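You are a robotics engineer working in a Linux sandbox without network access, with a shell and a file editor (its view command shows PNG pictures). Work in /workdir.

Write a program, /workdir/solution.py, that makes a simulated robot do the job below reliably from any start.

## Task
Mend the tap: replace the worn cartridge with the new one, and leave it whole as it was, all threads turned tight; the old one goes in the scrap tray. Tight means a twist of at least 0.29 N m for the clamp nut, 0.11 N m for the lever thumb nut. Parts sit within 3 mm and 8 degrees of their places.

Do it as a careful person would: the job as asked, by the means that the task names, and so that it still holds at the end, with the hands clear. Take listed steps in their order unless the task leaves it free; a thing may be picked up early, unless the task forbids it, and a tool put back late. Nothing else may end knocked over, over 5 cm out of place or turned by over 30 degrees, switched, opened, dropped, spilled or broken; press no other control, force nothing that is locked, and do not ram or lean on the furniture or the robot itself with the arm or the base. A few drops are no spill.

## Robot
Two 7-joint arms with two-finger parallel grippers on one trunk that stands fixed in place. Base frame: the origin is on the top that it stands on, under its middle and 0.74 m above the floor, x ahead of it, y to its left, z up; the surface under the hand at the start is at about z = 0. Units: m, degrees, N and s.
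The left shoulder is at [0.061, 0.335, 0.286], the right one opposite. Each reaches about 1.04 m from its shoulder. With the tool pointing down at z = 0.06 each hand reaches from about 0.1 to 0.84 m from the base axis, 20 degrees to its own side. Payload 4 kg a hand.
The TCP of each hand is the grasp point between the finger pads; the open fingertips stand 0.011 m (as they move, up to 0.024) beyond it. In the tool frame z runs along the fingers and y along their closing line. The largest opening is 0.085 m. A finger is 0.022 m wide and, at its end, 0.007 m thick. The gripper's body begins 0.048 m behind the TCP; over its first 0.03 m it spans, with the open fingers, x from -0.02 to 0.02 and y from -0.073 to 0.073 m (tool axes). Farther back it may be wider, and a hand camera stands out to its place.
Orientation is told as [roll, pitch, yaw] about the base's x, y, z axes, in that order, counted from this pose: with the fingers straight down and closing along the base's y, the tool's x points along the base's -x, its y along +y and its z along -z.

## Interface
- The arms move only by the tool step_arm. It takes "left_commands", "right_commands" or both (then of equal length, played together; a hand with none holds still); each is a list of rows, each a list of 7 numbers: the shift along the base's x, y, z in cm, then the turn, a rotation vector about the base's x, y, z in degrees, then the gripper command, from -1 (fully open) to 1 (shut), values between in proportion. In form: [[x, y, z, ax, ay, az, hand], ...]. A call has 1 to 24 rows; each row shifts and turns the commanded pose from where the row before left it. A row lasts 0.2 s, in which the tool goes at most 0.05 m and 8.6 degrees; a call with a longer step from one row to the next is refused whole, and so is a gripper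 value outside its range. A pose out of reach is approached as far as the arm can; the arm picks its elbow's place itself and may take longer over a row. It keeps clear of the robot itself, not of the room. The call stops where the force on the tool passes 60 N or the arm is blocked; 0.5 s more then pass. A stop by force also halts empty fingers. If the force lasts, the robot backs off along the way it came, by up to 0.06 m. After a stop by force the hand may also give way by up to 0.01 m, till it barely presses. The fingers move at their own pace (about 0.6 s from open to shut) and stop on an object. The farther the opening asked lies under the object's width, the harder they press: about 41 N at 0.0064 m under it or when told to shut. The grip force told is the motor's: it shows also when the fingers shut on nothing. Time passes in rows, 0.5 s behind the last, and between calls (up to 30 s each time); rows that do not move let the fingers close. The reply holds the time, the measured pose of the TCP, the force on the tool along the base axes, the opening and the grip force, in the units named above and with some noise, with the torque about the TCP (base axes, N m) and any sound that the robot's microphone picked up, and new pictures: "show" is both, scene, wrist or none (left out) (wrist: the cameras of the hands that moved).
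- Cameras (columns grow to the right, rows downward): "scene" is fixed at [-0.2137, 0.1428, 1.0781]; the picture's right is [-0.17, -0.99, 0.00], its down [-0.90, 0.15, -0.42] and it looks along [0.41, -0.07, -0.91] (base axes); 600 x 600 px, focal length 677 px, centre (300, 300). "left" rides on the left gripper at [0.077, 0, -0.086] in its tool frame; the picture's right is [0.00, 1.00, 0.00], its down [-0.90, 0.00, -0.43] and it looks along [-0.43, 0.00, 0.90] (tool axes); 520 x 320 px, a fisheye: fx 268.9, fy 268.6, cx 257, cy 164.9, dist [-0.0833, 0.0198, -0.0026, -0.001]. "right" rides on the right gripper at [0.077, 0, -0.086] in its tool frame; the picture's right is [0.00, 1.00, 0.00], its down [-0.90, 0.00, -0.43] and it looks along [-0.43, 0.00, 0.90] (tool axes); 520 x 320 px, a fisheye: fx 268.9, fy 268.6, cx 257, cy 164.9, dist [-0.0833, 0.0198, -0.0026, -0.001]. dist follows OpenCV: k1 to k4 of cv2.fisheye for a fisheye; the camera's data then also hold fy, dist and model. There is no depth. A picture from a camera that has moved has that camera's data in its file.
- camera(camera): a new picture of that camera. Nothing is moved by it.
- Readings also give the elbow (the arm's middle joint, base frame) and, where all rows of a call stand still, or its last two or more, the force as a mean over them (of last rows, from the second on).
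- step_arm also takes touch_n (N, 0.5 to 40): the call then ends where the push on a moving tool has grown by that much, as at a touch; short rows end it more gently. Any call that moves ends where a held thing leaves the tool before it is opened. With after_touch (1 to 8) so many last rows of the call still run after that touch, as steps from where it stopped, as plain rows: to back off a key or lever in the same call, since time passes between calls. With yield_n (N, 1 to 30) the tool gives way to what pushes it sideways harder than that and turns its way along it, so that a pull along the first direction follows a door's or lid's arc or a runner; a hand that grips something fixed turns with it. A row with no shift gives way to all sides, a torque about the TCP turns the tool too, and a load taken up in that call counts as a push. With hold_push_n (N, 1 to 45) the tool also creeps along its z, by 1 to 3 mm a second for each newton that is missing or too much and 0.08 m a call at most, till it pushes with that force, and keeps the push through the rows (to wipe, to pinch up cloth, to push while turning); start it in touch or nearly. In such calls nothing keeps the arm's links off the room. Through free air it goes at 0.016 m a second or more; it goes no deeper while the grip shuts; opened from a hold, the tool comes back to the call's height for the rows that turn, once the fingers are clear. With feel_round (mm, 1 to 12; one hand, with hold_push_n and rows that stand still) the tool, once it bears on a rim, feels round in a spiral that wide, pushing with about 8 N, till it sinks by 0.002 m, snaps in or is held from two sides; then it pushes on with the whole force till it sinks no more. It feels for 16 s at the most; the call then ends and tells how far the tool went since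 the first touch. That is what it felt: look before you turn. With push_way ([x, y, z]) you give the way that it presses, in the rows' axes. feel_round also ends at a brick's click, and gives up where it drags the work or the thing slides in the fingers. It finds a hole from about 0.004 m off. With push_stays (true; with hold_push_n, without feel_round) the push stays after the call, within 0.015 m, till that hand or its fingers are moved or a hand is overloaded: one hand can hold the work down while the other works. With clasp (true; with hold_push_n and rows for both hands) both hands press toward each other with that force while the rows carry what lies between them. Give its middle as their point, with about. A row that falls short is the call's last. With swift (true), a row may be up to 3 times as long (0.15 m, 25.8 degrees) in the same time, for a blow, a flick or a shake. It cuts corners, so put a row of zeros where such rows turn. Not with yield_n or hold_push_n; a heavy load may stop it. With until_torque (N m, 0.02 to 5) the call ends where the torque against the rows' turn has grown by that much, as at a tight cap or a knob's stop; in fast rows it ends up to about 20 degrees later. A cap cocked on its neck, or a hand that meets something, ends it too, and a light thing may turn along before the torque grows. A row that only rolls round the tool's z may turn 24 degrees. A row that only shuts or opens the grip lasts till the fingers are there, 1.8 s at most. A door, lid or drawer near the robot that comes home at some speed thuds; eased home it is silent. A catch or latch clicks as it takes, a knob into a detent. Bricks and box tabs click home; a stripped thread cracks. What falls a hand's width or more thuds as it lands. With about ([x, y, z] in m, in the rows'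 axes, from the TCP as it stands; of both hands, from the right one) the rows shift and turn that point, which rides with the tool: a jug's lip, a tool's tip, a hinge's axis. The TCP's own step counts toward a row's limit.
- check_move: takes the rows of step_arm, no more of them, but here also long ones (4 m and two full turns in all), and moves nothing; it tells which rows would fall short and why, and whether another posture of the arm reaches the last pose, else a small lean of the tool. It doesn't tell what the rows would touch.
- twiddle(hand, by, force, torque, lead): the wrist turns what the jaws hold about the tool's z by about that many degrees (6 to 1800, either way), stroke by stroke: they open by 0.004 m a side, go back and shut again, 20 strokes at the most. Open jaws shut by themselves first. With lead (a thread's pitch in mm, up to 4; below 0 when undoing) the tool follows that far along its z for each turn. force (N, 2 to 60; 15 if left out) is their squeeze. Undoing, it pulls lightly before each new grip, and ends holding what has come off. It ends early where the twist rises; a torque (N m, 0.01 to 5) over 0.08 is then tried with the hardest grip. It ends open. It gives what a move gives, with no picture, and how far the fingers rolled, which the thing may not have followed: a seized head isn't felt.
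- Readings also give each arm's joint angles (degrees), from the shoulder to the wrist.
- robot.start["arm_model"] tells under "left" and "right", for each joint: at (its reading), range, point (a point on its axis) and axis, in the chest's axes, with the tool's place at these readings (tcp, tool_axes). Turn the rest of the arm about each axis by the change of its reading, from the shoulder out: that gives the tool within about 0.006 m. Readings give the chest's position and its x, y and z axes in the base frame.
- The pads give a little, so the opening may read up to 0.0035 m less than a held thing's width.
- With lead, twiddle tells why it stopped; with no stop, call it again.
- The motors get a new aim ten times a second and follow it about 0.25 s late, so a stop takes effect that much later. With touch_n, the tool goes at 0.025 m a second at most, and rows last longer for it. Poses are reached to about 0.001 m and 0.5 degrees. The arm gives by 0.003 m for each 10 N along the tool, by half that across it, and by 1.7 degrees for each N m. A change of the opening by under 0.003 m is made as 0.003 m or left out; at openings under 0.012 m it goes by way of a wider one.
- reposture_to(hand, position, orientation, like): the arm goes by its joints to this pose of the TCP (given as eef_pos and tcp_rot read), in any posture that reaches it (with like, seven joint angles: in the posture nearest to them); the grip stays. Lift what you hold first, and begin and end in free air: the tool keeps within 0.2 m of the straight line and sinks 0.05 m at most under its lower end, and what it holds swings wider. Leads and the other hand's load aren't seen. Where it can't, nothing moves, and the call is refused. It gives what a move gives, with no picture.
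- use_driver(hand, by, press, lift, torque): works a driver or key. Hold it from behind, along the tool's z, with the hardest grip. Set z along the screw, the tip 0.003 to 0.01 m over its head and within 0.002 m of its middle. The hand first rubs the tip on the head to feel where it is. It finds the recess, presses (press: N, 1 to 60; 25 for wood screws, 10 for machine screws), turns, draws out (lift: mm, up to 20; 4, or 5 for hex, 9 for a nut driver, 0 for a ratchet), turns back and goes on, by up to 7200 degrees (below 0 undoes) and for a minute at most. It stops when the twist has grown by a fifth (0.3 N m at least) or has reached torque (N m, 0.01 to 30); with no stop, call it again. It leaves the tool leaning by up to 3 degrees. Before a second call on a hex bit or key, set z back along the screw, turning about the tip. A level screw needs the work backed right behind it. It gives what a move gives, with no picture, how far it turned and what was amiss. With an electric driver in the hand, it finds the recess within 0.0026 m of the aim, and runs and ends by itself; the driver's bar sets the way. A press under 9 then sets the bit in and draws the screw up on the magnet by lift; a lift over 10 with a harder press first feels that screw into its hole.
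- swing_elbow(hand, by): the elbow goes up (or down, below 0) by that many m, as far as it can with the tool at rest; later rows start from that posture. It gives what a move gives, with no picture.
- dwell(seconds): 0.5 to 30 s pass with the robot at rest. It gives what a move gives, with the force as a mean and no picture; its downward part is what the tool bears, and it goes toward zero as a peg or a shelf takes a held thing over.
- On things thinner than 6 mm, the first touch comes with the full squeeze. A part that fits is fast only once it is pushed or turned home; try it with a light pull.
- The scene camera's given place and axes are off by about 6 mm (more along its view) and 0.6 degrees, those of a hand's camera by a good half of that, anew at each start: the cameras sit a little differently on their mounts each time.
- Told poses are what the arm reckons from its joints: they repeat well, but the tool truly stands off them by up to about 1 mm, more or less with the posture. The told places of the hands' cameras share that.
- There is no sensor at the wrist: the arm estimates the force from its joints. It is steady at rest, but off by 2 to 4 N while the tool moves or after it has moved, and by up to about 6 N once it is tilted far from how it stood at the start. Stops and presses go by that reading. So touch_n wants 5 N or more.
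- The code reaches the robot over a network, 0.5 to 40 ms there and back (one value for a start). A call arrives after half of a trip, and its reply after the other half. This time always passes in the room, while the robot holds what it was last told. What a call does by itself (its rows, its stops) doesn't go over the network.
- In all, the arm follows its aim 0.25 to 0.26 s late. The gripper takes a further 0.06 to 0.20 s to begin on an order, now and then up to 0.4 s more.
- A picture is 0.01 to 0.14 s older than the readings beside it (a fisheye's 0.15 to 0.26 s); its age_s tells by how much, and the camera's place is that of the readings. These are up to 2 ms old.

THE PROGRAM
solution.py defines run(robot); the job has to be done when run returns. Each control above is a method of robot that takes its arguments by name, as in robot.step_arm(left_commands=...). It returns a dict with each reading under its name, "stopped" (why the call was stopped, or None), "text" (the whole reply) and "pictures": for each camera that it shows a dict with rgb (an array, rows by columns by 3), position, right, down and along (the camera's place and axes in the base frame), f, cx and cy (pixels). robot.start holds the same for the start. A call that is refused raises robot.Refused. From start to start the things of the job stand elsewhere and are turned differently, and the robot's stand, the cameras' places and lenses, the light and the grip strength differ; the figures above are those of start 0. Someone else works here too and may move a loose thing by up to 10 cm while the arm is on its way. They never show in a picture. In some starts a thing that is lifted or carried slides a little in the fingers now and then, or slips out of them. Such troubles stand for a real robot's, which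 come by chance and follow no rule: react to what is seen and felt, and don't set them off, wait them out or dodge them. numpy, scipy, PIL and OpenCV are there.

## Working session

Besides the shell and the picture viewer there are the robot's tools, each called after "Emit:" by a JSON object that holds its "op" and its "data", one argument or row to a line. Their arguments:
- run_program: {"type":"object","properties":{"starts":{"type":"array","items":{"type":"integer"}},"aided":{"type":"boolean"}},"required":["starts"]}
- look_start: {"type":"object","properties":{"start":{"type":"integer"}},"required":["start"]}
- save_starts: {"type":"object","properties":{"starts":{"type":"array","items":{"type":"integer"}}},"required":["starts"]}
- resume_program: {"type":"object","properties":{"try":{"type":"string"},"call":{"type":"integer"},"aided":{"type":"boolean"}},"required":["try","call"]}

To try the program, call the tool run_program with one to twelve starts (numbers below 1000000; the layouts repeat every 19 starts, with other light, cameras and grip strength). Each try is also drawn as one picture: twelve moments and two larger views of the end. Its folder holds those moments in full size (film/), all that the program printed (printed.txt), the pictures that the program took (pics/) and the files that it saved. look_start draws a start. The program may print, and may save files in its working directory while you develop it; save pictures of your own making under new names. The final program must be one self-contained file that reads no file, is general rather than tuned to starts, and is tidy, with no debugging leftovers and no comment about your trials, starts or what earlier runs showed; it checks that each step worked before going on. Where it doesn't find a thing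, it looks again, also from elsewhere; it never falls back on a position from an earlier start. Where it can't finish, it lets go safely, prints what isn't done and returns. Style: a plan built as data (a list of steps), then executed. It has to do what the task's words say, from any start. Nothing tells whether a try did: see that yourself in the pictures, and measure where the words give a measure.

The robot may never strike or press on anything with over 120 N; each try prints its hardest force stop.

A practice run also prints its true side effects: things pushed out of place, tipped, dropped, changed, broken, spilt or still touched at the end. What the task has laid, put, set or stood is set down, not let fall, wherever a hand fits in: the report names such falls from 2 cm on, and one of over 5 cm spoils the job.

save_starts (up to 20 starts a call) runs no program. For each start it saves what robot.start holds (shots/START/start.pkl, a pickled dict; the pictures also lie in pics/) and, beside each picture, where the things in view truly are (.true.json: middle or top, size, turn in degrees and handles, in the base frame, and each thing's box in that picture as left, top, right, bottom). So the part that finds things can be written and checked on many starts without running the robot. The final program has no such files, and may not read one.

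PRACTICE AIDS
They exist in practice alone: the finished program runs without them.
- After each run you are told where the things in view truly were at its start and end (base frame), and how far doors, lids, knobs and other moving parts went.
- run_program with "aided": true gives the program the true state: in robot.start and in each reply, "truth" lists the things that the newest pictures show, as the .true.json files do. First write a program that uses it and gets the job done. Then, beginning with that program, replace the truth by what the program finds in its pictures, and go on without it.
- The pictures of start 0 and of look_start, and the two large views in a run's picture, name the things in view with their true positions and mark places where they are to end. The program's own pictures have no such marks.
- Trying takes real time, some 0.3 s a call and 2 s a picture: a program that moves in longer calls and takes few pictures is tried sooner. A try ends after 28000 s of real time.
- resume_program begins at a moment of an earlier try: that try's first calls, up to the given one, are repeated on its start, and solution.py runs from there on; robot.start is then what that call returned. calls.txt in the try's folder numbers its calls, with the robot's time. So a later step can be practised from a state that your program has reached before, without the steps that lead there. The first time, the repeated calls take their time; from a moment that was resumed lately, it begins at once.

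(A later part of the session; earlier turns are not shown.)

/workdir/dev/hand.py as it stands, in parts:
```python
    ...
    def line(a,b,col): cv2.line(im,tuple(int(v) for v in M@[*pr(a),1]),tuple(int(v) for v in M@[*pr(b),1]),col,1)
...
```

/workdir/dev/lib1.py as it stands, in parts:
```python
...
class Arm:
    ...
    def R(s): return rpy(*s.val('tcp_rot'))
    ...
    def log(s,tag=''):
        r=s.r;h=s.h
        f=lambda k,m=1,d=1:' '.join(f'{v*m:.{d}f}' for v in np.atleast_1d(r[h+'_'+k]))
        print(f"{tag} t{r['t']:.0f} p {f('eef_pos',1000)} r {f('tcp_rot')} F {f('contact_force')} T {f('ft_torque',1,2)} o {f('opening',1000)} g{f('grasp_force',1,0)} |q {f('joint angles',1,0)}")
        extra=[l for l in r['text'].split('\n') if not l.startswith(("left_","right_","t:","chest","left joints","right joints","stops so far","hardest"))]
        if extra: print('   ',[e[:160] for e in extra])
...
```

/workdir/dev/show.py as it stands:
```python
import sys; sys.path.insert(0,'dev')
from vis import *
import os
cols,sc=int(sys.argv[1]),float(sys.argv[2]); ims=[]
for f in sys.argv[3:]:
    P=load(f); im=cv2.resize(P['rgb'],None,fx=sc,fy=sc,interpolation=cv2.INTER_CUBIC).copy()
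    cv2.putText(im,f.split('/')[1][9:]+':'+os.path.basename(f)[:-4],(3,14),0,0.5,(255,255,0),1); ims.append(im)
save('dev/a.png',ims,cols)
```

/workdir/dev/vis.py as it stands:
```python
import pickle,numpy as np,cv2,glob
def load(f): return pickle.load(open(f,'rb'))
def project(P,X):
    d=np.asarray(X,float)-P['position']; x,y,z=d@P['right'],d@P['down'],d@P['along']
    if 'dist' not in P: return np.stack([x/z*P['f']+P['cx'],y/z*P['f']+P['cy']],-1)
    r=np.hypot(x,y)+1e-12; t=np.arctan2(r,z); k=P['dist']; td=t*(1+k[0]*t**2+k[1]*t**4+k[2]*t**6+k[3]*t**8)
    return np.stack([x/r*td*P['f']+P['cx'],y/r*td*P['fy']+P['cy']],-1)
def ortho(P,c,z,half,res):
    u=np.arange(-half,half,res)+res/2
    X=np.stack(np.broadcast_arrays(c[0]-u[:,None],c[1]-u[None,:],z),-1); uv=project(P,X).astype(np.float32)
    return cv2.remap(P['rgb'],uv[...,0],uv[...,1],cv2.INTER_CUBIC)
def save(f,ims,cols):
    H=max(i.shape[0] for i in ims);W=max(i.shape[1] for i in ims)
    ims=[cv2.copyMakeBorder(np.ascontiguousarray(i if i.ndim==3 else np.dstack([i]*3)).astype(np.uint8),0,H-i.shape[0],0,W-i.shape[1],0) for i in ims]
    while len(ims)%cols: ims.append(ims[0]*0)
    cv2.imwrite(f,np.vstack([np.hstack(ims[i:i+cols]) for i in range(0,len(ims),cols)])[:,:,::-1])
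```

View /workdir/dev/a.png

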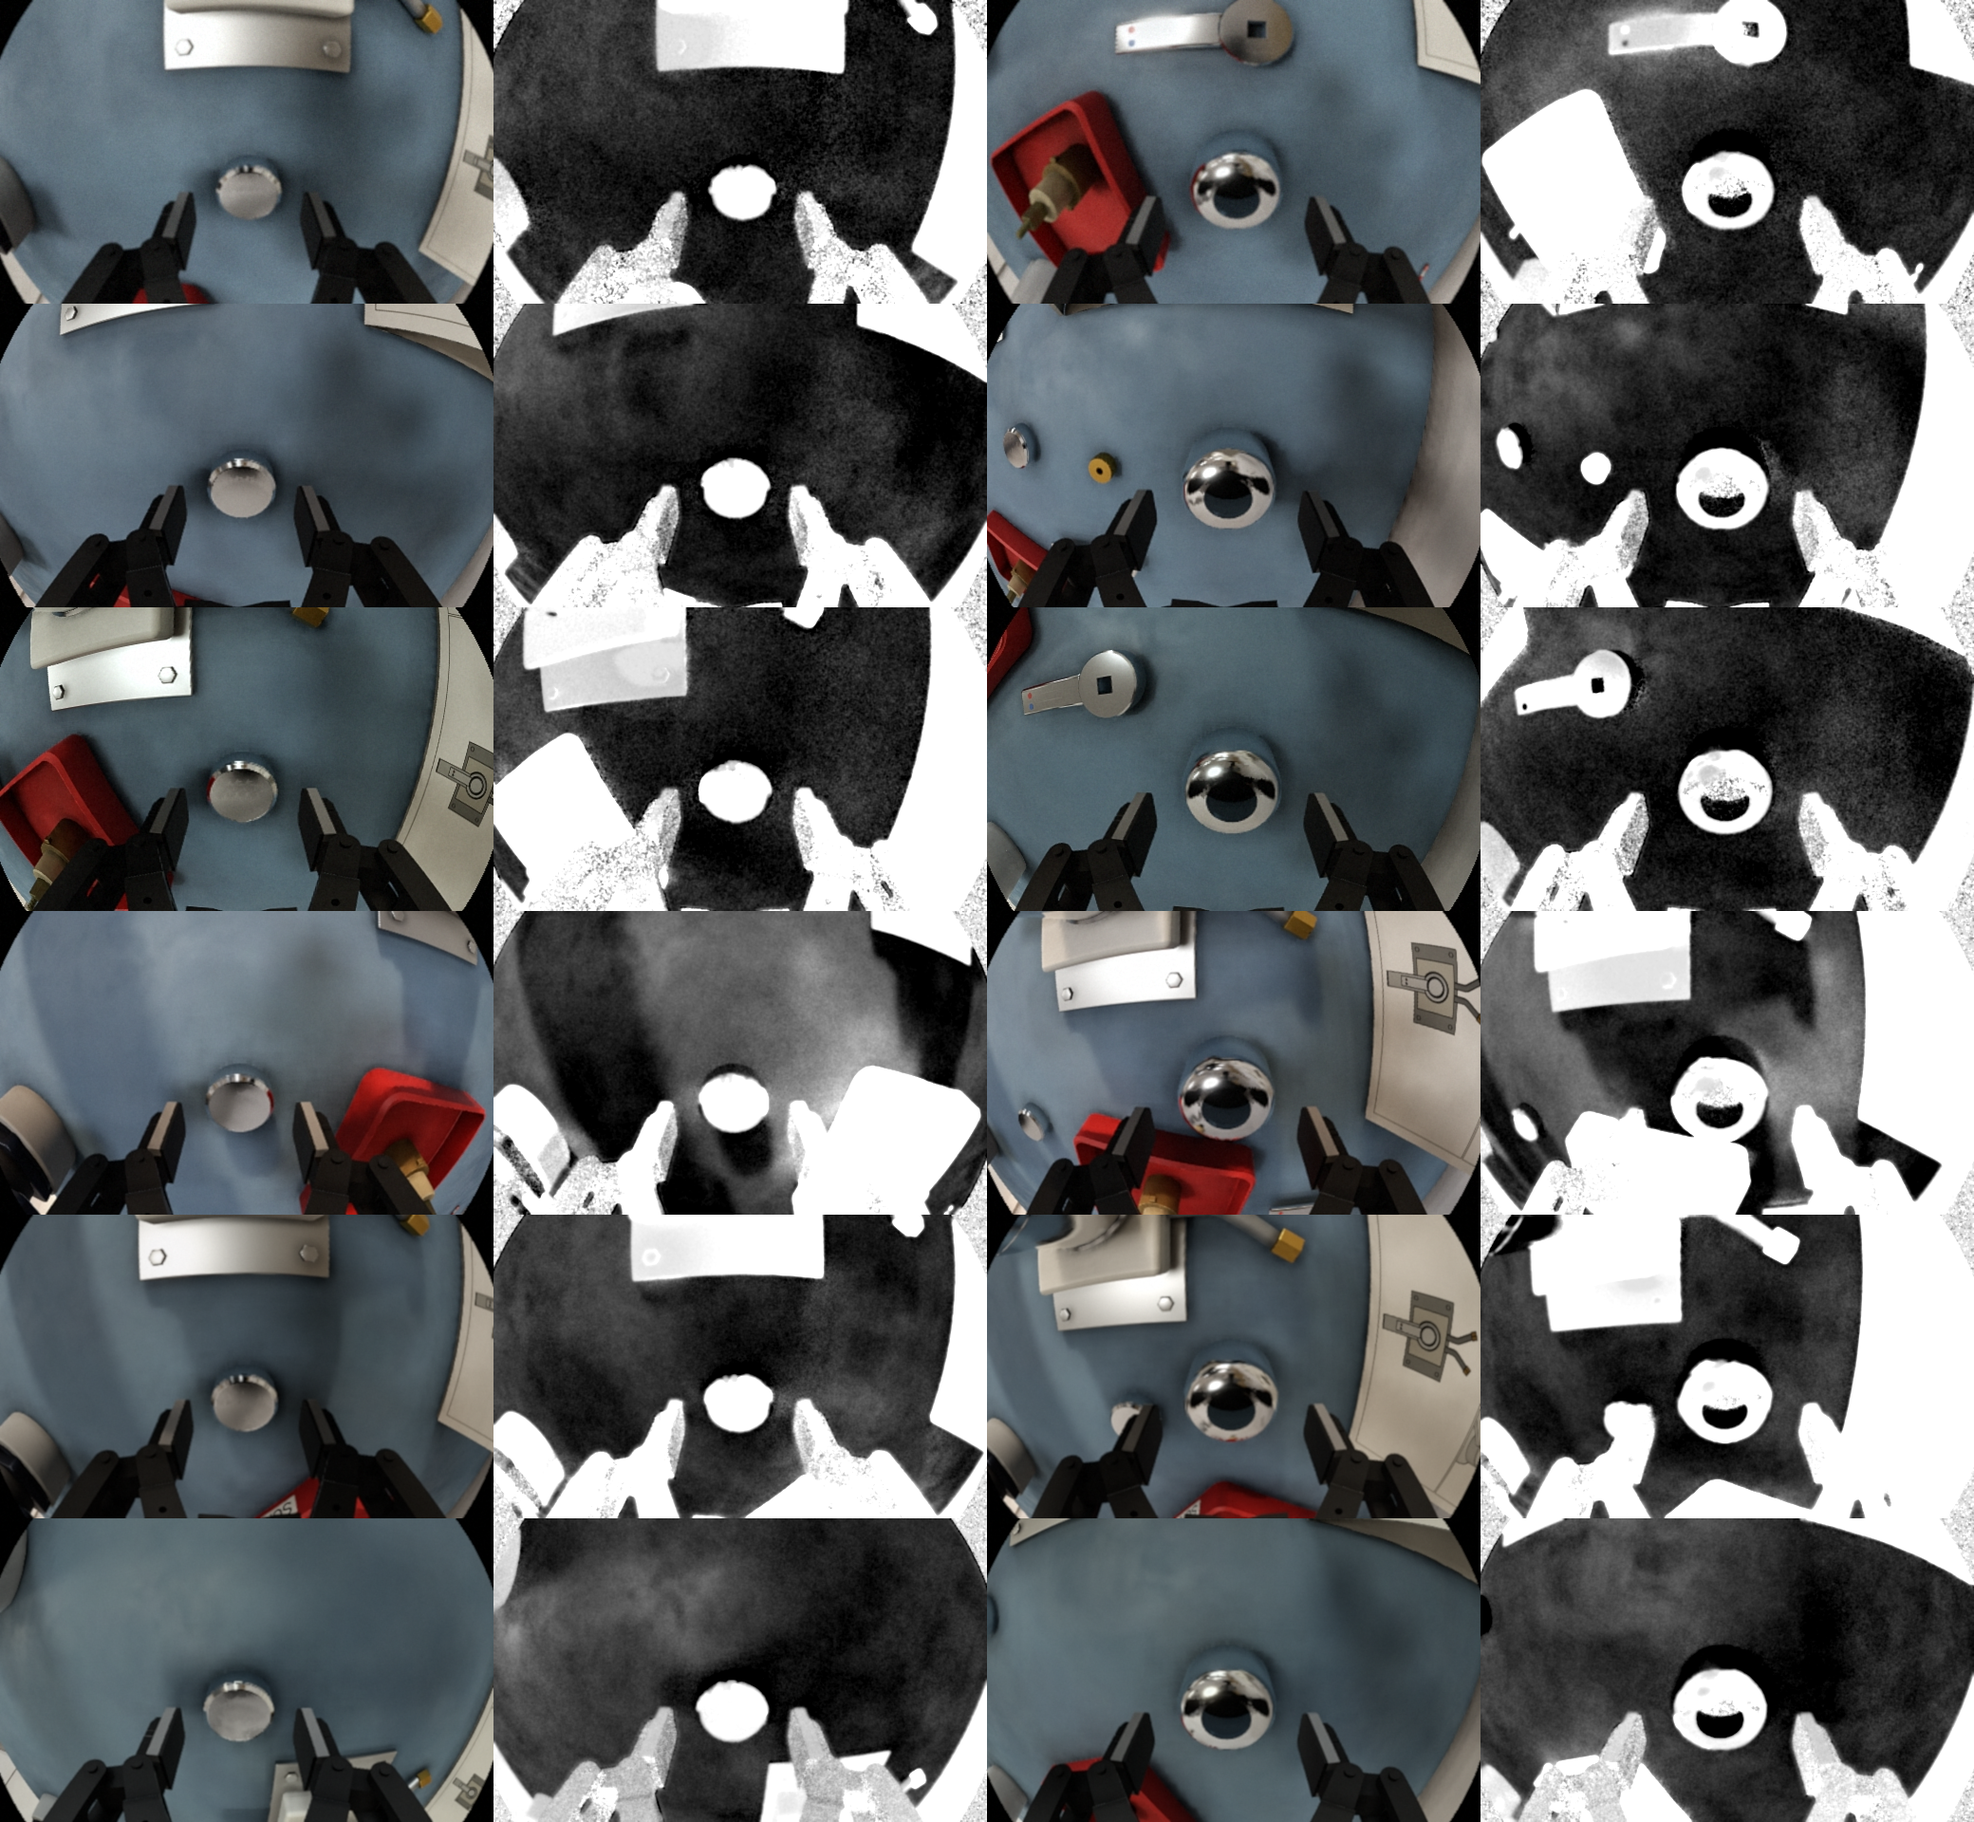

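```bash
cd /workdir; cat > dev/col.py <<'E'
import sys; sys.path.insert(0,'dev')
from vis import *
def chroma(rgb):
    l=np.log(cv2.GaussianBlur(rgb.astype(np.float32),(0,0),0.7)+10)
    return np.dstack([l[...,0]-l[...,1],l[...,2]-l[...,1],l.mean(2)])
ims=[]
for s in range(39):
    st=load(f'shots/{s}/start.pkl'); P=st['pictures']['right']; C=chroma(P['rgb'])
    c=C[20:200,60:460].reshape(-1,3); b=c[:,1]-c[:,0]; t=np.median(c[b>np.percentile(b,70)],0)
    ims.append(cv2.resize(P['rgb'],None,fx=.55,fy=.55,interpolation=cv2.INTER_AREA)); print(s,np.round(t,2),end=' | ')
save('dev/b.png',ims,7)
E
python dev/col.py;  python dev/show.py 4 0.9 runs/025_start{14,12}/00[1345]* runs/025_start{14,12}/*near_{cap,dome,lever,new}.pkl
```

```text
0 [-0.1   0.03  4.61] | 1 [-0.17  0.1   4.77] | 2 [-0.16  0.1   4.78] | 3 [-0.19  0.12  4.74] | 4 [-0.2   0.08  4.58] | 5 [-0.15  0.12  4.7 ] | 6 [-0.15  0.08  4.41] | 7 [-0.19  0.11  4.67] | 8 [-0.17  0.07  4.53] | 9 [-0.12  0.05  4.87] | 10 [-0.13  0.06  4.67] | 11 [-0.12  0.09  4.69] | 12 [-0.19  0.14  4.53] | 13 [-0.14  0.05  4.51] | 14 [-0.09  0.06  4.71] | 15 [-0.22  0.14  4.6 ] | 16 [-0.19  0.12  4.77] | 17 [-0.15  0.08  4.71] | 18 [-0.13  0.06  4.8 ] | 19 [-0.13  0.02  4.61] | 20 [-0.11  0.05  4.62] | 21 [-0.14  0.09  4.68] | 22 [-0.22  0.16  4.64] | 23 [-0.18  0.06  4.55] | 24 [-0.14  0.07  4.6 ] | 25 [-0.18  0.15  4.7 ] | 26 [-0.2   0.09  4.83] | 27 [-0.21  0.15  4.76] | 28 [-0.2   0.13  4.71] | 29 [-0.13  0.03  4.71] | 30 [-0.18  0.11  4.54] | 31 [-0.14  0.08  4.62] | 32 [-0.11  0.04  4.81] | 33 [-0.1   0.08  4.43] | 34 [-0.21  0.1   4.74] | 35 [-0.17  0.09  4.86] | 36 [-0.12  0.02  4.69] | 37 [-0.17  0.04  4.47] | 38 [-0.18  0.14  4.67] | 
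```

View /workdir/dev/a.png

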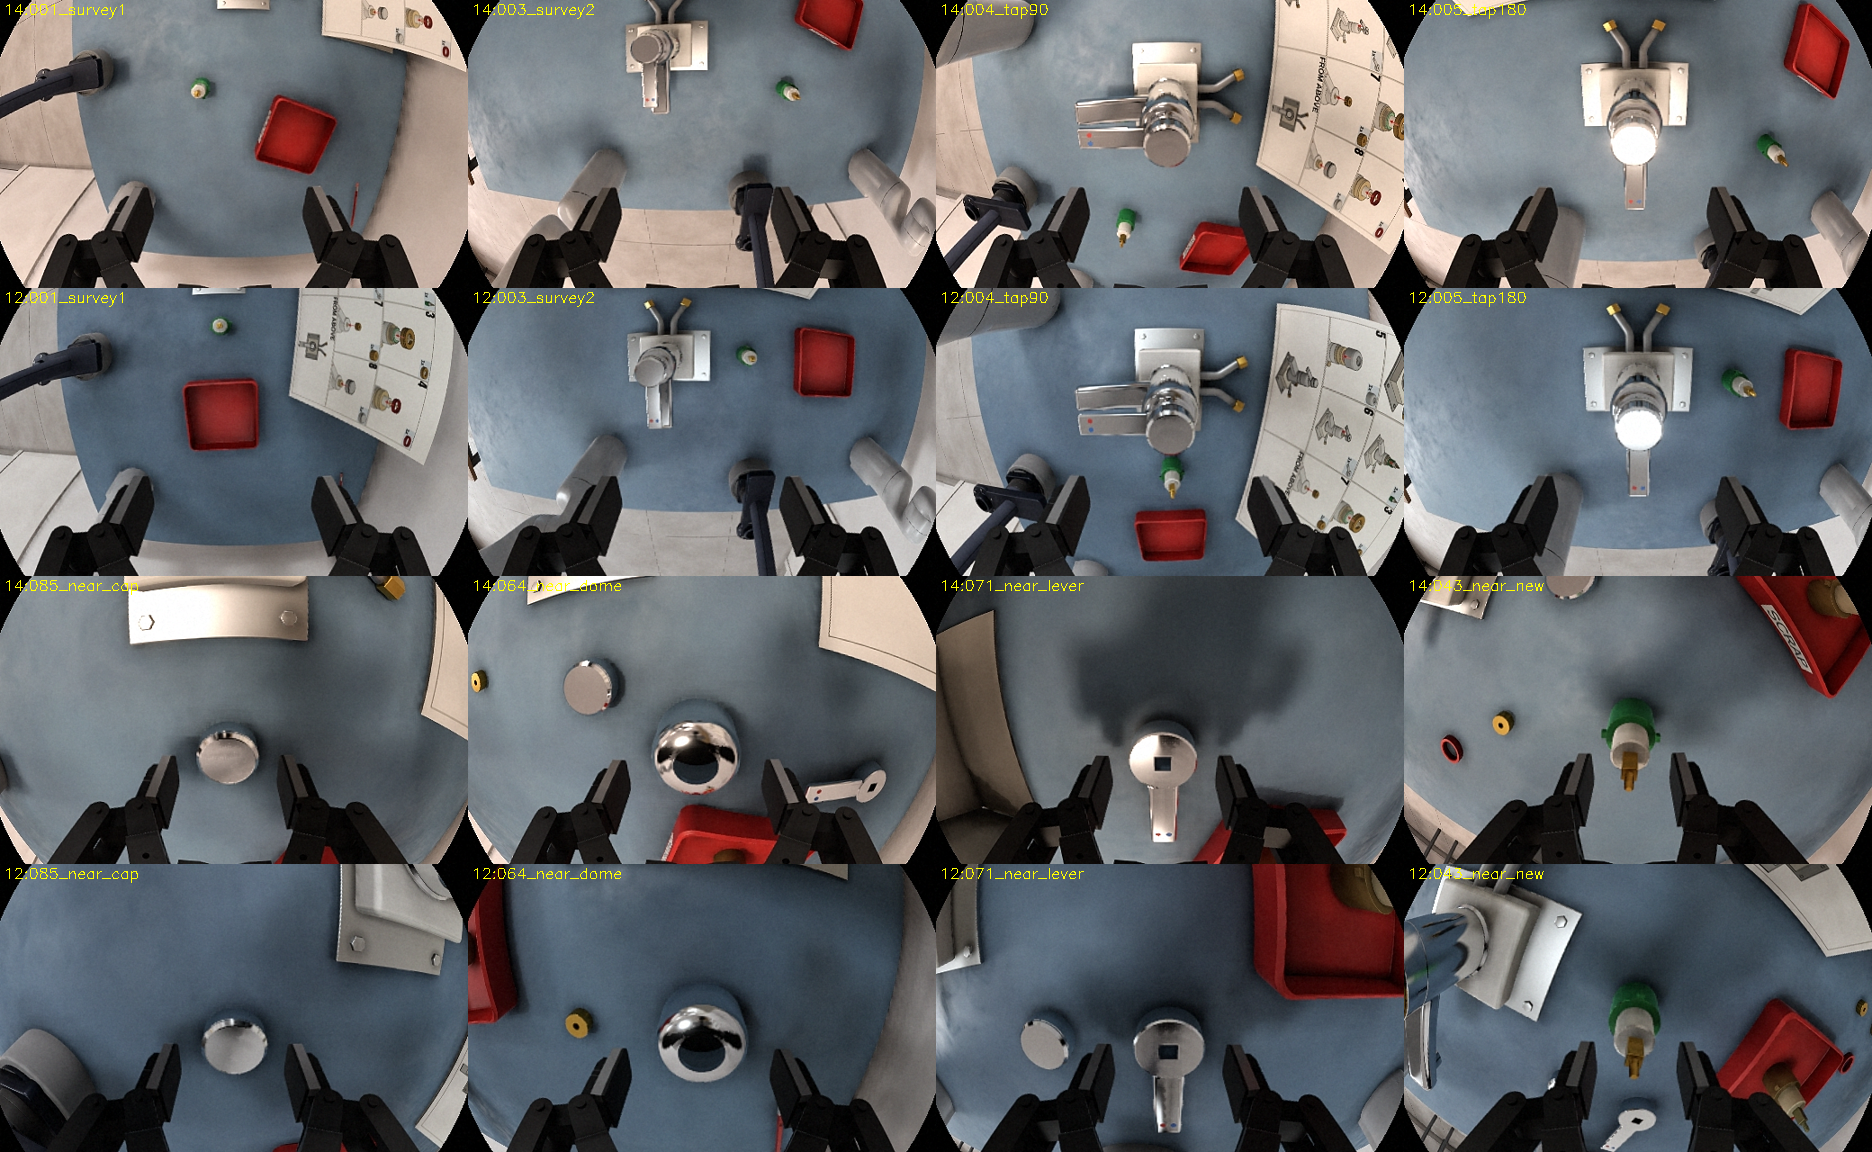

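View /workdir/dev/b.png

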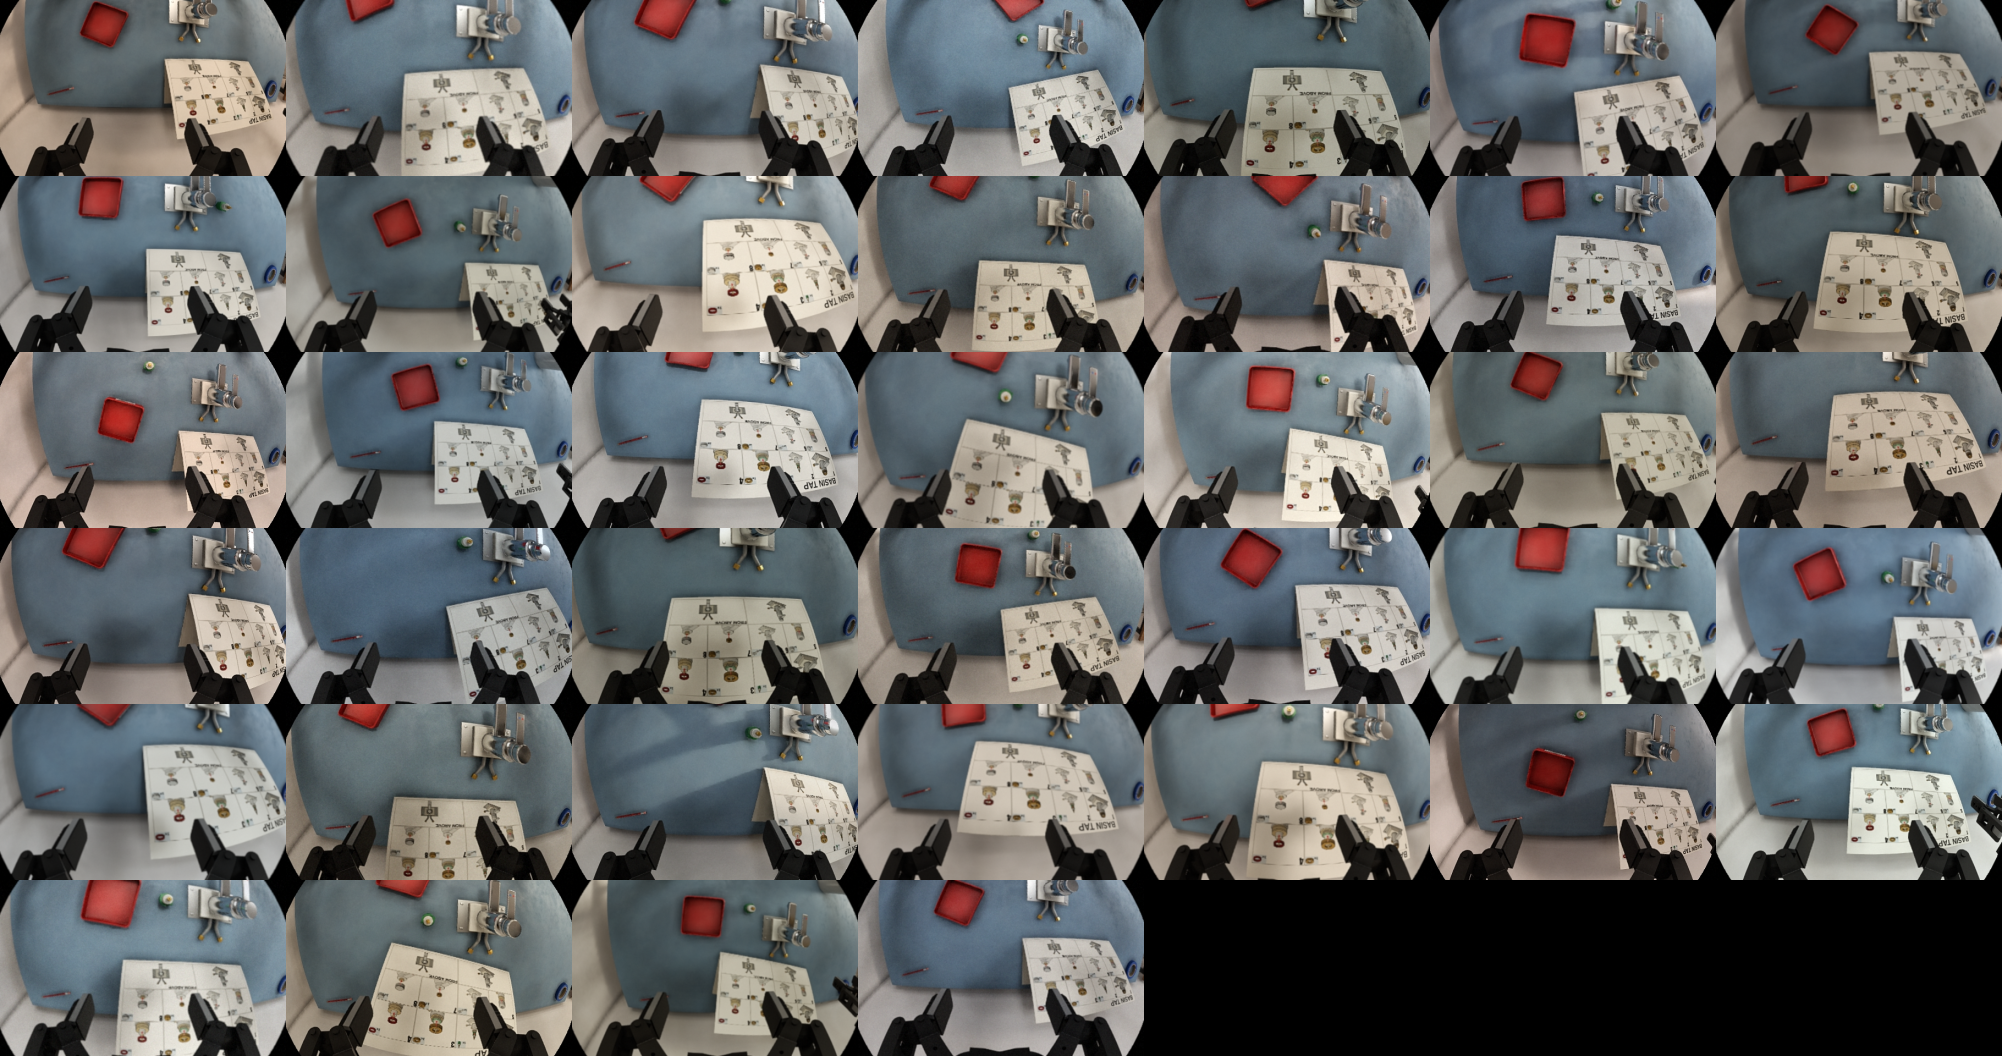

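```bash
cd /workdir; cat > dev/z.py <<'E'
import sys; sys.path.insert(0,'dev')
from vis import *
ims=[]
for f in sys.argv[1:]:
    P=load(f); im=P['rgb'][160:320,120:400]; im=(255*(im/255.)**0.6).astype(np.uint8)
    ims.append(cv2.resize(im,None,fx=3.4,fy=3.4,interpolation=cv2.INTER_CUBIC))
save('dev/a.png',ims,2)
E
python dev/z.py runs/025_start{1,13}/003* runs/025_start{1,13}/*pick_thumb* runs/025_start{1,13}/*pick_clamp*
```

```text
(no output)
```

View /workdir/dev/a.png

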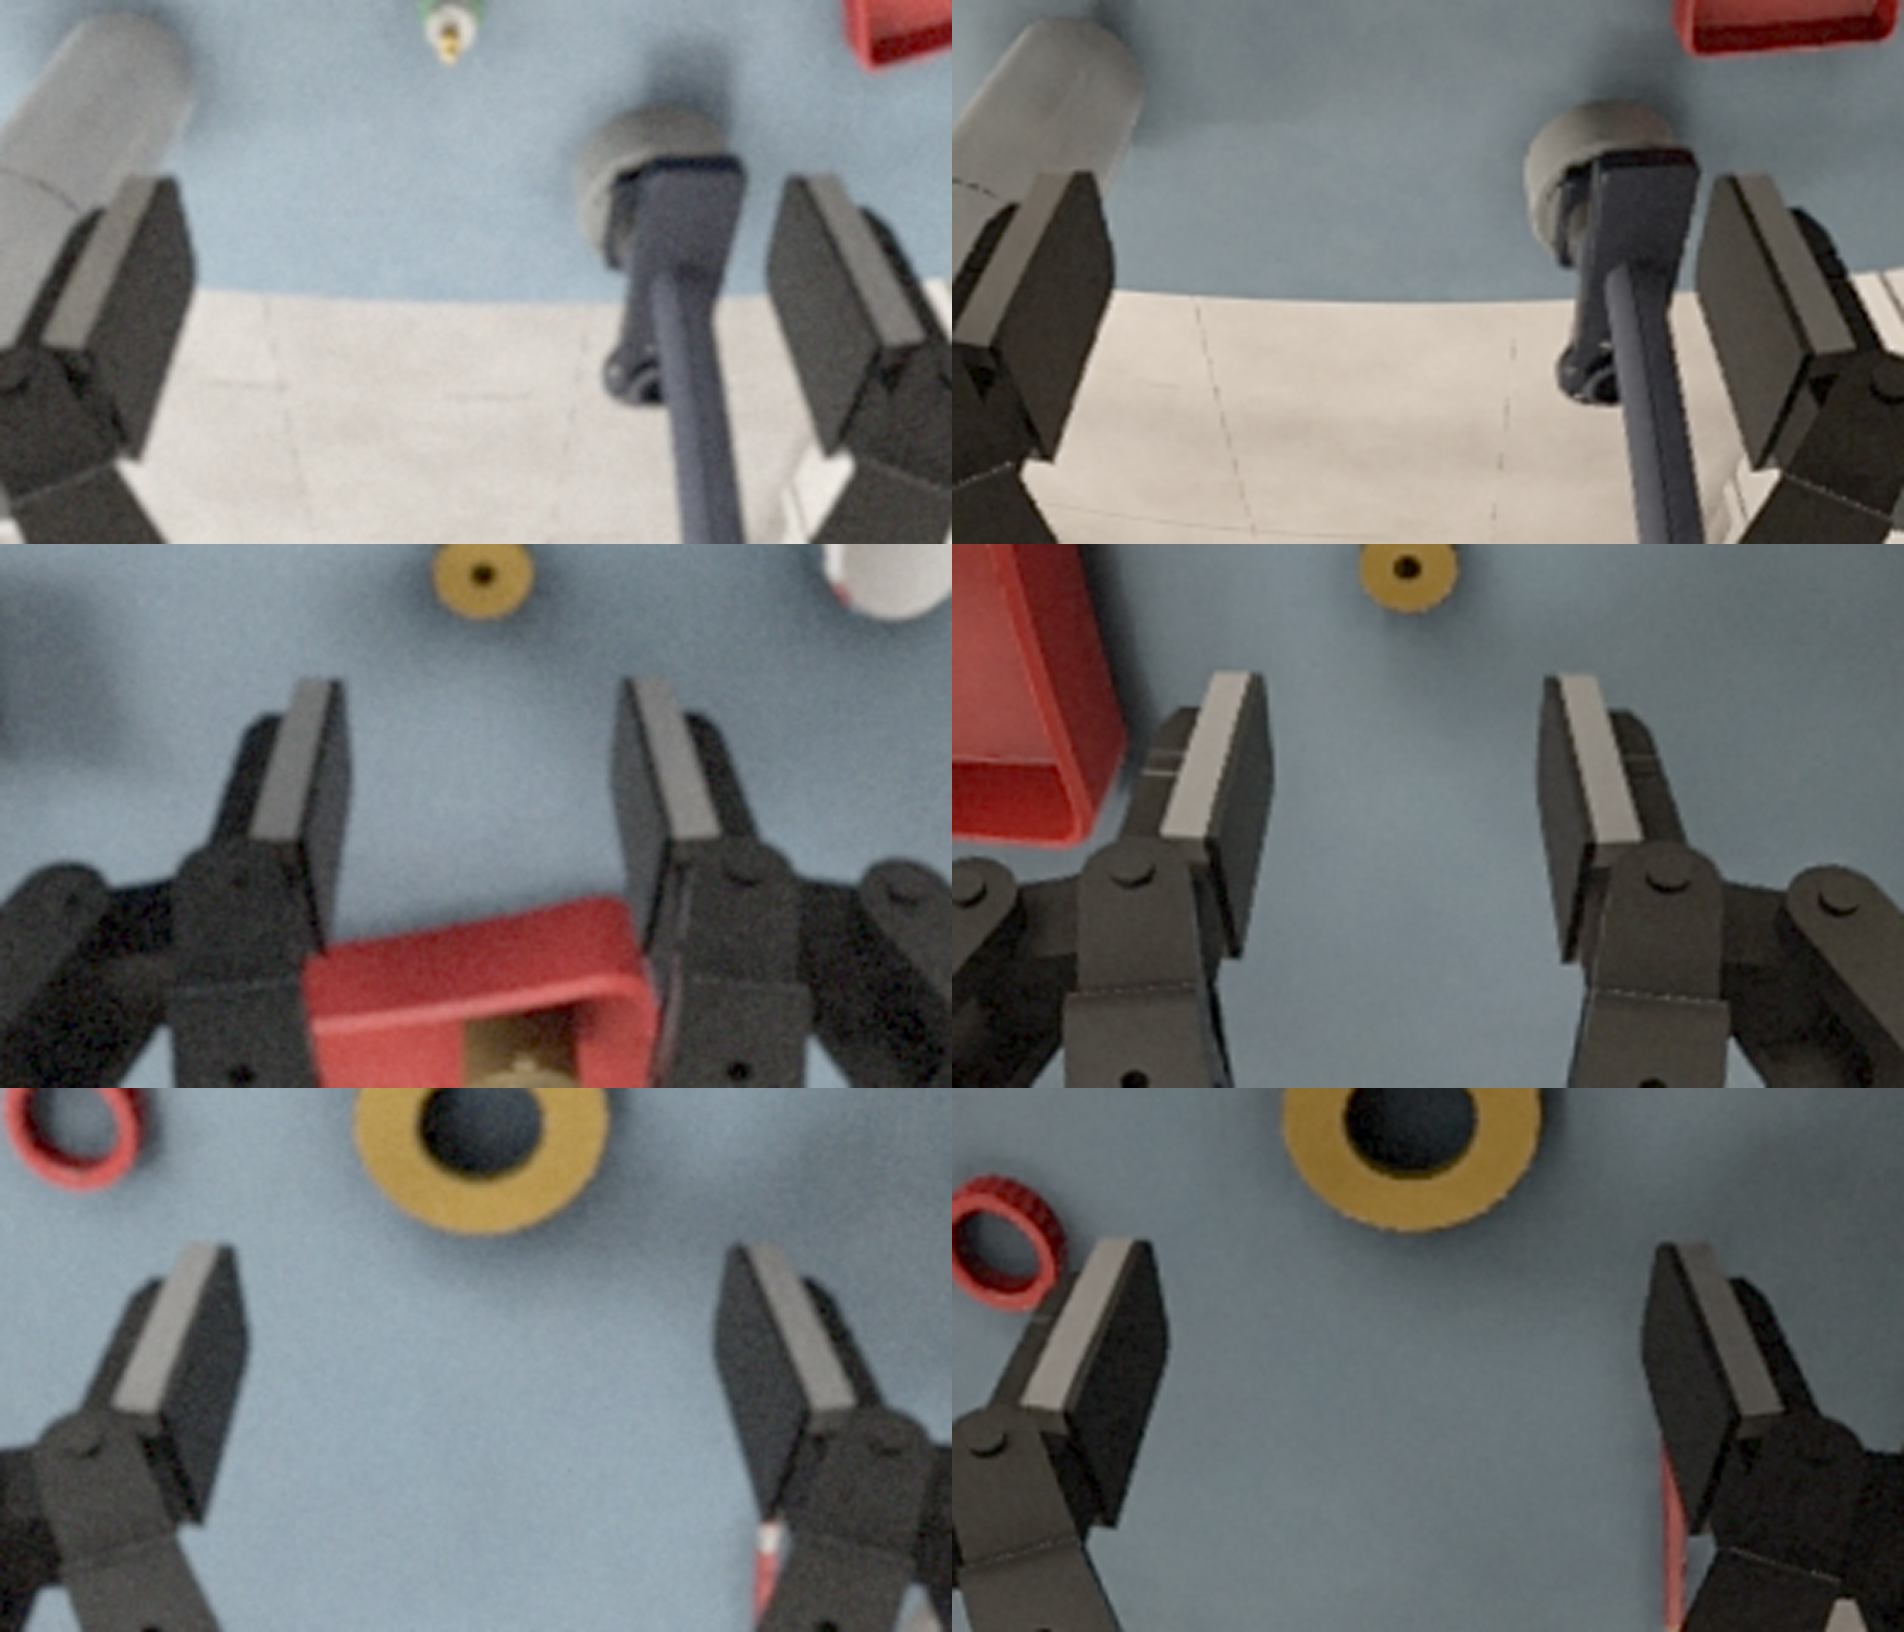

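```bash
cd /workdir; cat > dev/col.py <<'E'
import sys; sys.path.insert(0,'dev')
from vis import *
def chroma(rgb):
    l=np.log(cv2.GaussianBlur(rgb.astype(np.float32),(0,0),0.7)+10)
    return np.dstack([l[...,0]-l[...,1],l[...,2]-l[...,1],l.mean(2)])
np.set_printoptions(precision=2,suppress=True,linewidth=200)
FULL=dict(cap='lever cap',thumb='lever thumb nut',lever='tap lever',dome='tap dome',ring='heat stop ring',clamp='clamp nut',worn='worn cartridge',new='new cartridge',tray='scrap tray')
S={}
sc=np.zeros((800,800,3),np.uint8)
for d in sorted(glob.glob('runs/025_*')):
    for n,tag,r,z in [('cap','pick',0.005,0.017),('clamp','pick',0.019,0.016),('thumb','pick',0.006,0.011),('ring','pick',0.015,0.01),('new','pick',0.015,0.025),('worn','parked',0.015,0.025),('lever','pick',0,0.018)]:
        fs=sorted(glob.glob(f'{d}/*_{tag}_{n}.pkl'))
        if not fs: continue
        P=load(fs[-1]); C=chroma(P['rgb']); c=C[20:200,60:460].reshape(-1,3); b=c[:,1]-c[:,0]; t=np.median(c[(b>np.percentile(b,50))&(np.abs(c[:,0]+c[:,1])<0.3)],0)
        T=[x for x in P['truth'] if x['name']==FULL[n]][0]
        a=np.linspace(0,6.28,24); X=np.c_[T['centre'][0]+r*np.cos(a),T['centre'][1]+r*np.sin(a),a*0+z]
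        if n in('new','worn'): X=np.array([[*T['centre'][:2],z]])+0.0175*(lambda v:v/np.linalg.norm(v))(np.r_[P['position'][:2]-np.array(T['centre'][:2]),0])
        uv=project(P,X).round().astype(int); v=np.median(C[uv[:,1],uv[:,0]],0)-t
        S.setdefault(n,[]).append(v)
        if n=='cap': print(d,P['R'].T@(P['position']-P['tcp'])*1000,P['R'].T@P['along'],t)
        dd=(C[20:200,60:460].reshape(-1,3)-t)[::7]; ij=np.clip(dd[:,:2]*200+[250,550],0,799).astype(int); sc[ij[:,1],ij[:,0]]=np.clip(P['rgb'][20:200,60:460].reshape(-1,3)[::7]*1.5,0,255)
for n,v in S.items(): v=np.array(v); print(n,'\n',v.T)
for k in range(-3,4):
    cv2.line(sc,(250+k*100,0),(250+k*100,799),(60,60,60)); cv2.line(sc,(0,550+k*100),(799,550+k*100),(60,60,60))
cv2.imwrite('dev/a.png',sc[:,:,::-1])
E
python dev/col.py
```

```text
runs/025_start1 [ 77.75  -0.19 -86.66] [-0.43  0.    0.9 ] [-0.16  0.09  4.77]
runs/025_start11 [ 76.6    0.93 -86.6 ] [-0.43 -0.    0.9 ] [-0.12  0.09  4.59]
runs/025_start12 [ 76.4    0.6  -86.57] [-0.43  0.    0.9 ] [-0.17  0.14  4.55]
runs/025_start13 [ 76.95  -0.43 -86.6 ] [-0.43 -0.    0.9 ] [-0.13  0.05  4.38]
runs/025_start14 [ 76.95  -0.68 -86.64] [-0.43 -0.    0.9 ] [-0.09  0.05  4.67]
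runs/025_start2 [ 76.55  -0.85 -86.77] [-0.43  0.    0.9 ] [-0.15  0.1   4.69]
runs/025_start3 [ 77.     0.5  -86.41] [-0.43  0.    0.9 ] [-0.19  0.11  4.9 ]
runs/025_start4 [ 78.    -0.34 -86.3 ] [-0.43 -0.    0.9 ] [-0.19  0.07  4.47]
runs/025_start5 [ 77.55  -0.37 -86.51] [-0.43 -0.    0.9 ] [-0.13  0.11  4.72]
runs/025_start6 [ 77.35  -0.27 -86.91] [-0.43  0.    0.9 ] [-0.15  0.08  4.48]
runs/025_start8 [ 76.4   -0.64 -86.47] [-0.43 -0.    0.9 ] [-0.17  0.07  4.41]
cap 
 [[ 0.2   0.24  0.18  0.22  0.19  0.21  0.21  0.23  0.18  0.21  0.2 ]
 [-0.13 -0.16 -0.15 -0.16 -0.11 -0.16 -0.13 -0.16 -0.15 -0.15 -0.12]
 [ 0.32  0.19  0.34  0.05  0.3   0.21  0.19  0.11 -0.11  0.27  0.16]]
clamp 
 [[ 0.46  0.47  0.47  0.49  0.45  0.46  0.45  0.48  0.46  0.49  0.45]
 [-0.94 -0.97 -0.96 -1.04 -0.93 -0.93 -0.95 -0.94 -0.98 -1.01 -0.93]
 [-0.13 -0.29 -0.04 -0.18 -0.12 -0.21 -0.3  -0.19 -0.32 -0.12  0.01]]
thumb 
 [[ 0.46  0.47  0.46  0.47  0.43  0.46  0.44  0.37  0.42  0.46  0.45]
 [-0.9  -0.91 -0.94 -0.9  -0.83 -0.9  -0.87 -0.41 -0.9  -0.95 -0.8 ]
 [-0.35 -0.33 -0.09 -0.34 -0.34 -0.43 -0.32 -0.63 -0.41 -0.34 -0.33]]
ring 
 [[ 1.27  0.47  1.32  1.37  1.02  0.61  1.24  0.11  1.13  1.24  1.3 ]
 [-0.13 -0.03 -0.18 -0.17 -0.1  -0.02 -0.15 -0.01 -0.09 -0.13 -0.15]
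 [-0.5  -0.5  -0.34 -0.42 -0.71 -0.53 -0.38 -0.49 -0.45 -0.39 -0.29]]
new 
 [[-0.61 -0.68 -0.57 -0.66 -0.52 -0.59 -0.73 -0.65 -0.57 -0.58 -0.62]
 [-0.5  -0.61 -0.64 -0.6  -0.44 -0.57 -0.56 -0.72 -0.67 -0.43 -0.52]
 [-1.11 -0.92 -0.62 -0.82 -1.16 -0.66 -1.05 -0.85 -0.18 -1.11 -0.92]]
worn 
 [[ 0.57  0.41  0.52  0.7   0.6   0.35  0.64  0.36  0.63  0.49  0.45  0.54]
 [-0.46 -0.57 -0.67 -0.44 -0.65 -0.53 -0.63 -0.56 -0.75 -0.67 -0.7  -0.65]
 [-1.37 -0.31 -0.89 -1.41 -0.94 -0.23 -1.07 -0.28 -0.98 -0.65 -0.73 -0.87]]
lever 
 [[ 0.2   0.2   0.2   0.23  0.19  0.21  0.2   0.22  0.2   0.21  0.18]
 [-0.14 -0.15 -0.16 -0.16 -0.12 -0.14 -0.14 -0.15 -0.15 -0.15 -0.12]
 [ 0.18  0.13  0.19  0.35  0.55  0.03  0.3   0.19  0.29  0.46  0.37]]
```

View /workdir/dev/a.png

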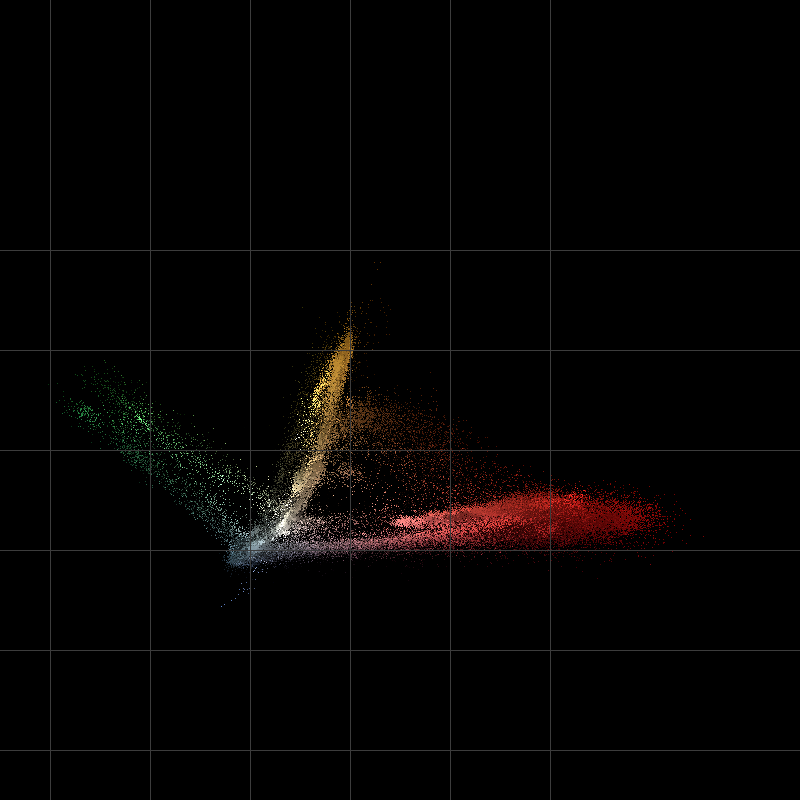

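```bash
cd /workdir; cat > dev/mount.py <<'E'
import sys; sys.path.insert(0,'dev')
from vis import *
from scipy.spatial.transform import Rotation as Rot
R0=np.diag([-1.,1.,-1.])
o=[]
for s in range(39):
    st=load(f'shots/{s}/start.pkl'); P=st['pictures']['right']; R=Rot.from_euler('xyz',st['right_tcp_rot'],degrees=True).as_matrix()@R0
    o.append(np.r_[R.T@(np.array(P['position'])-st['right_eef_pos'])*1000,(np.array([P['right'],P['down'],P['along']])@R).ravel(),P['f'],P['cx'],P['cy']])
np.set_printoptions(precision=4,suppress=True,linewidth=200); print(np.mean(o,0)); print(np.std(o,0)); print({k:v for k,v in P.items() if k!='rgb'}); print([k for k in st])
E
python dev/mount.py; grep -n "camera" runs/025_start1/calls.txt | head -3; ls runs/025_start1/pics | head; cat runs/025_start1/pics/$(ls runs/025_start1/pics | grep json | sed -n 5p)
```

```text
[ 76.8986  -0.1275 -86.5789  -0.       1.      -0.      -0.9028  -0.      -0.4302  -0.4302  -0.       0.9028 268.9    257.     164.9   ]
[0.5354 0.5267 0.1958 0.0008 0.     0.0012 0.0004 0.001  0.0008 0.0008 0.001  0.0004 0.     0.     0.    ]
{'position': array([ 0.2958, -0.0473,  0.5098]), 'right': array([0.0001, 1.    , 0.0015]), 'down': array([ 0.9018, -0.0008,  0.4321]), 'along': array([ 0.4321,  0.0013, -0.9018]), 'f': 268.9, 'cx': 257.0, 'cy': 164.9, 'fy': 268.6, 'dist': array([-0.0833,  0.0198, -0.0026, -0.001 ]), 'model': 'fisheye', 'age_s': 0.202}
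['stopped', 'text', 't', 'left_eef_pos', 'left_tcp_rot', 'left_contact_force', 'left_ft_torque', 'left_opening', 'left_grasp_force', 'left_joint angles', 'left_elbow', 'right_eef_pos', 'right_tcp_rot', 'right_contact_force', 'right_ft_torque', 'right_opening', 'right_grasp_force', 'right_joint angles', 'right_elbow', 'chest position', 'chest axes', 'pictures', 'arm_model']
3:3 6.0 s camera
4:4 6.0 s camera
6:6 8.9 s camera
000_left.json
000_left.png
000_right.json
000_right.png
000_scene.json
000_scene.png
004_right.json
004_right.png
005_scene.json
005_scene.png
{"position": [-0.0065, -0.0958, 1.0784], "right": [0.739, -0.6737, 0.0], "down": [-0.6436, -0.7061, -0.2953], "along": [0.1989, 0.2182, -0.9554], "f": 518.5, "cx": 300.0, "cy": 300.0, "age_s": 0.128}
```

```bash
cd /workdir; cat > dev/mount.py <<'E'
import sys; sys.path.insert(0,'dev')
from vis import *
from scipy.spatial.transform import Rotation as Rot
np.set_printoptions(precision=2,suppress=True,linewidth=200)
R0=np.diag([-1.,1.,-1.])
for s in [1,2,3,4,11]:
    st=load(f'shots/{s}/start.pkl'); P=st['pictures']['right']; R=Rot.from_euler('xyz',st['right_tcp_rot'],degrees=True).as_matrix()@R0
    o=np.array([P['R'].T@(P['position']-P['tcp'])*1000 for P in [load(f) for f in sorted(glob.glob(f'runs/025_start{s}/*.pkl')) if 'scene' not in f]])
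    print(s,R.T@(np.array(P['position'])-st['right_eef_pos'])*1000,o.mean(0),o.std(0))
print(o[:30].T)
E
python dev/mount.py
```

```text
1 [ 77.3    0.71 -86.6 ] [ 77.35  -0.4  -86.67] [0.49 0.28 0.15]
2 [ 77.25  -0.55 -86.54] [ 76.3   -0.33 -86.66] [0.21 0.46 0.24]
3 [ 76.6    0.35 -86.9 ] [ 77.32  -0.02 -86.5 ] [0.27 0.37 0.19]
4 [ 78.45   0.21 -85.96] [ 77.89  -0.41 -86.14] [0.43 0.23 0.18]
11 [ 76.3  -0.1 -86.6] [ 76.82   0.45 -86.59] [0.3  0.31 0.16]
[[ 76.95  77.25  76.65  77.25  76.96  76.55  76.55  76.55  76.66  76.6   76.5   76.87  76.5   76.55  76.66  77.31  77.06  77.05  77.25  77.3   76.4   76.45  76.7   76.9   76.7   76.55  76.9   76.8
   77.1   76.8 ]
 [  0.65   0.03   0.51   0.13  -0.63   0.47   0.65   0.61   0.68   0.89   0.65   0.32   0.88   0.38   0.54   0.51   0.09  -0.13   0.47   0.     0.76   0.63   0.63   0.78   0.73   0.6    0.6    0.48
    0.43   0.56]
 [-86.2  -86.17 -86.6  -86.44 -86.43 -86.53 -86.53 -86.57 -86.47 -86.83 -86.57 -86.4  -86.5  -86.53 -86.8  -86.7  -86.87 -86.84 -86.67 -86.5  -86.7  -86.57 -86.57 -86.47 -86.7  -86.77 -86.53 -86.5
  -86.7  -87.  ]]
```

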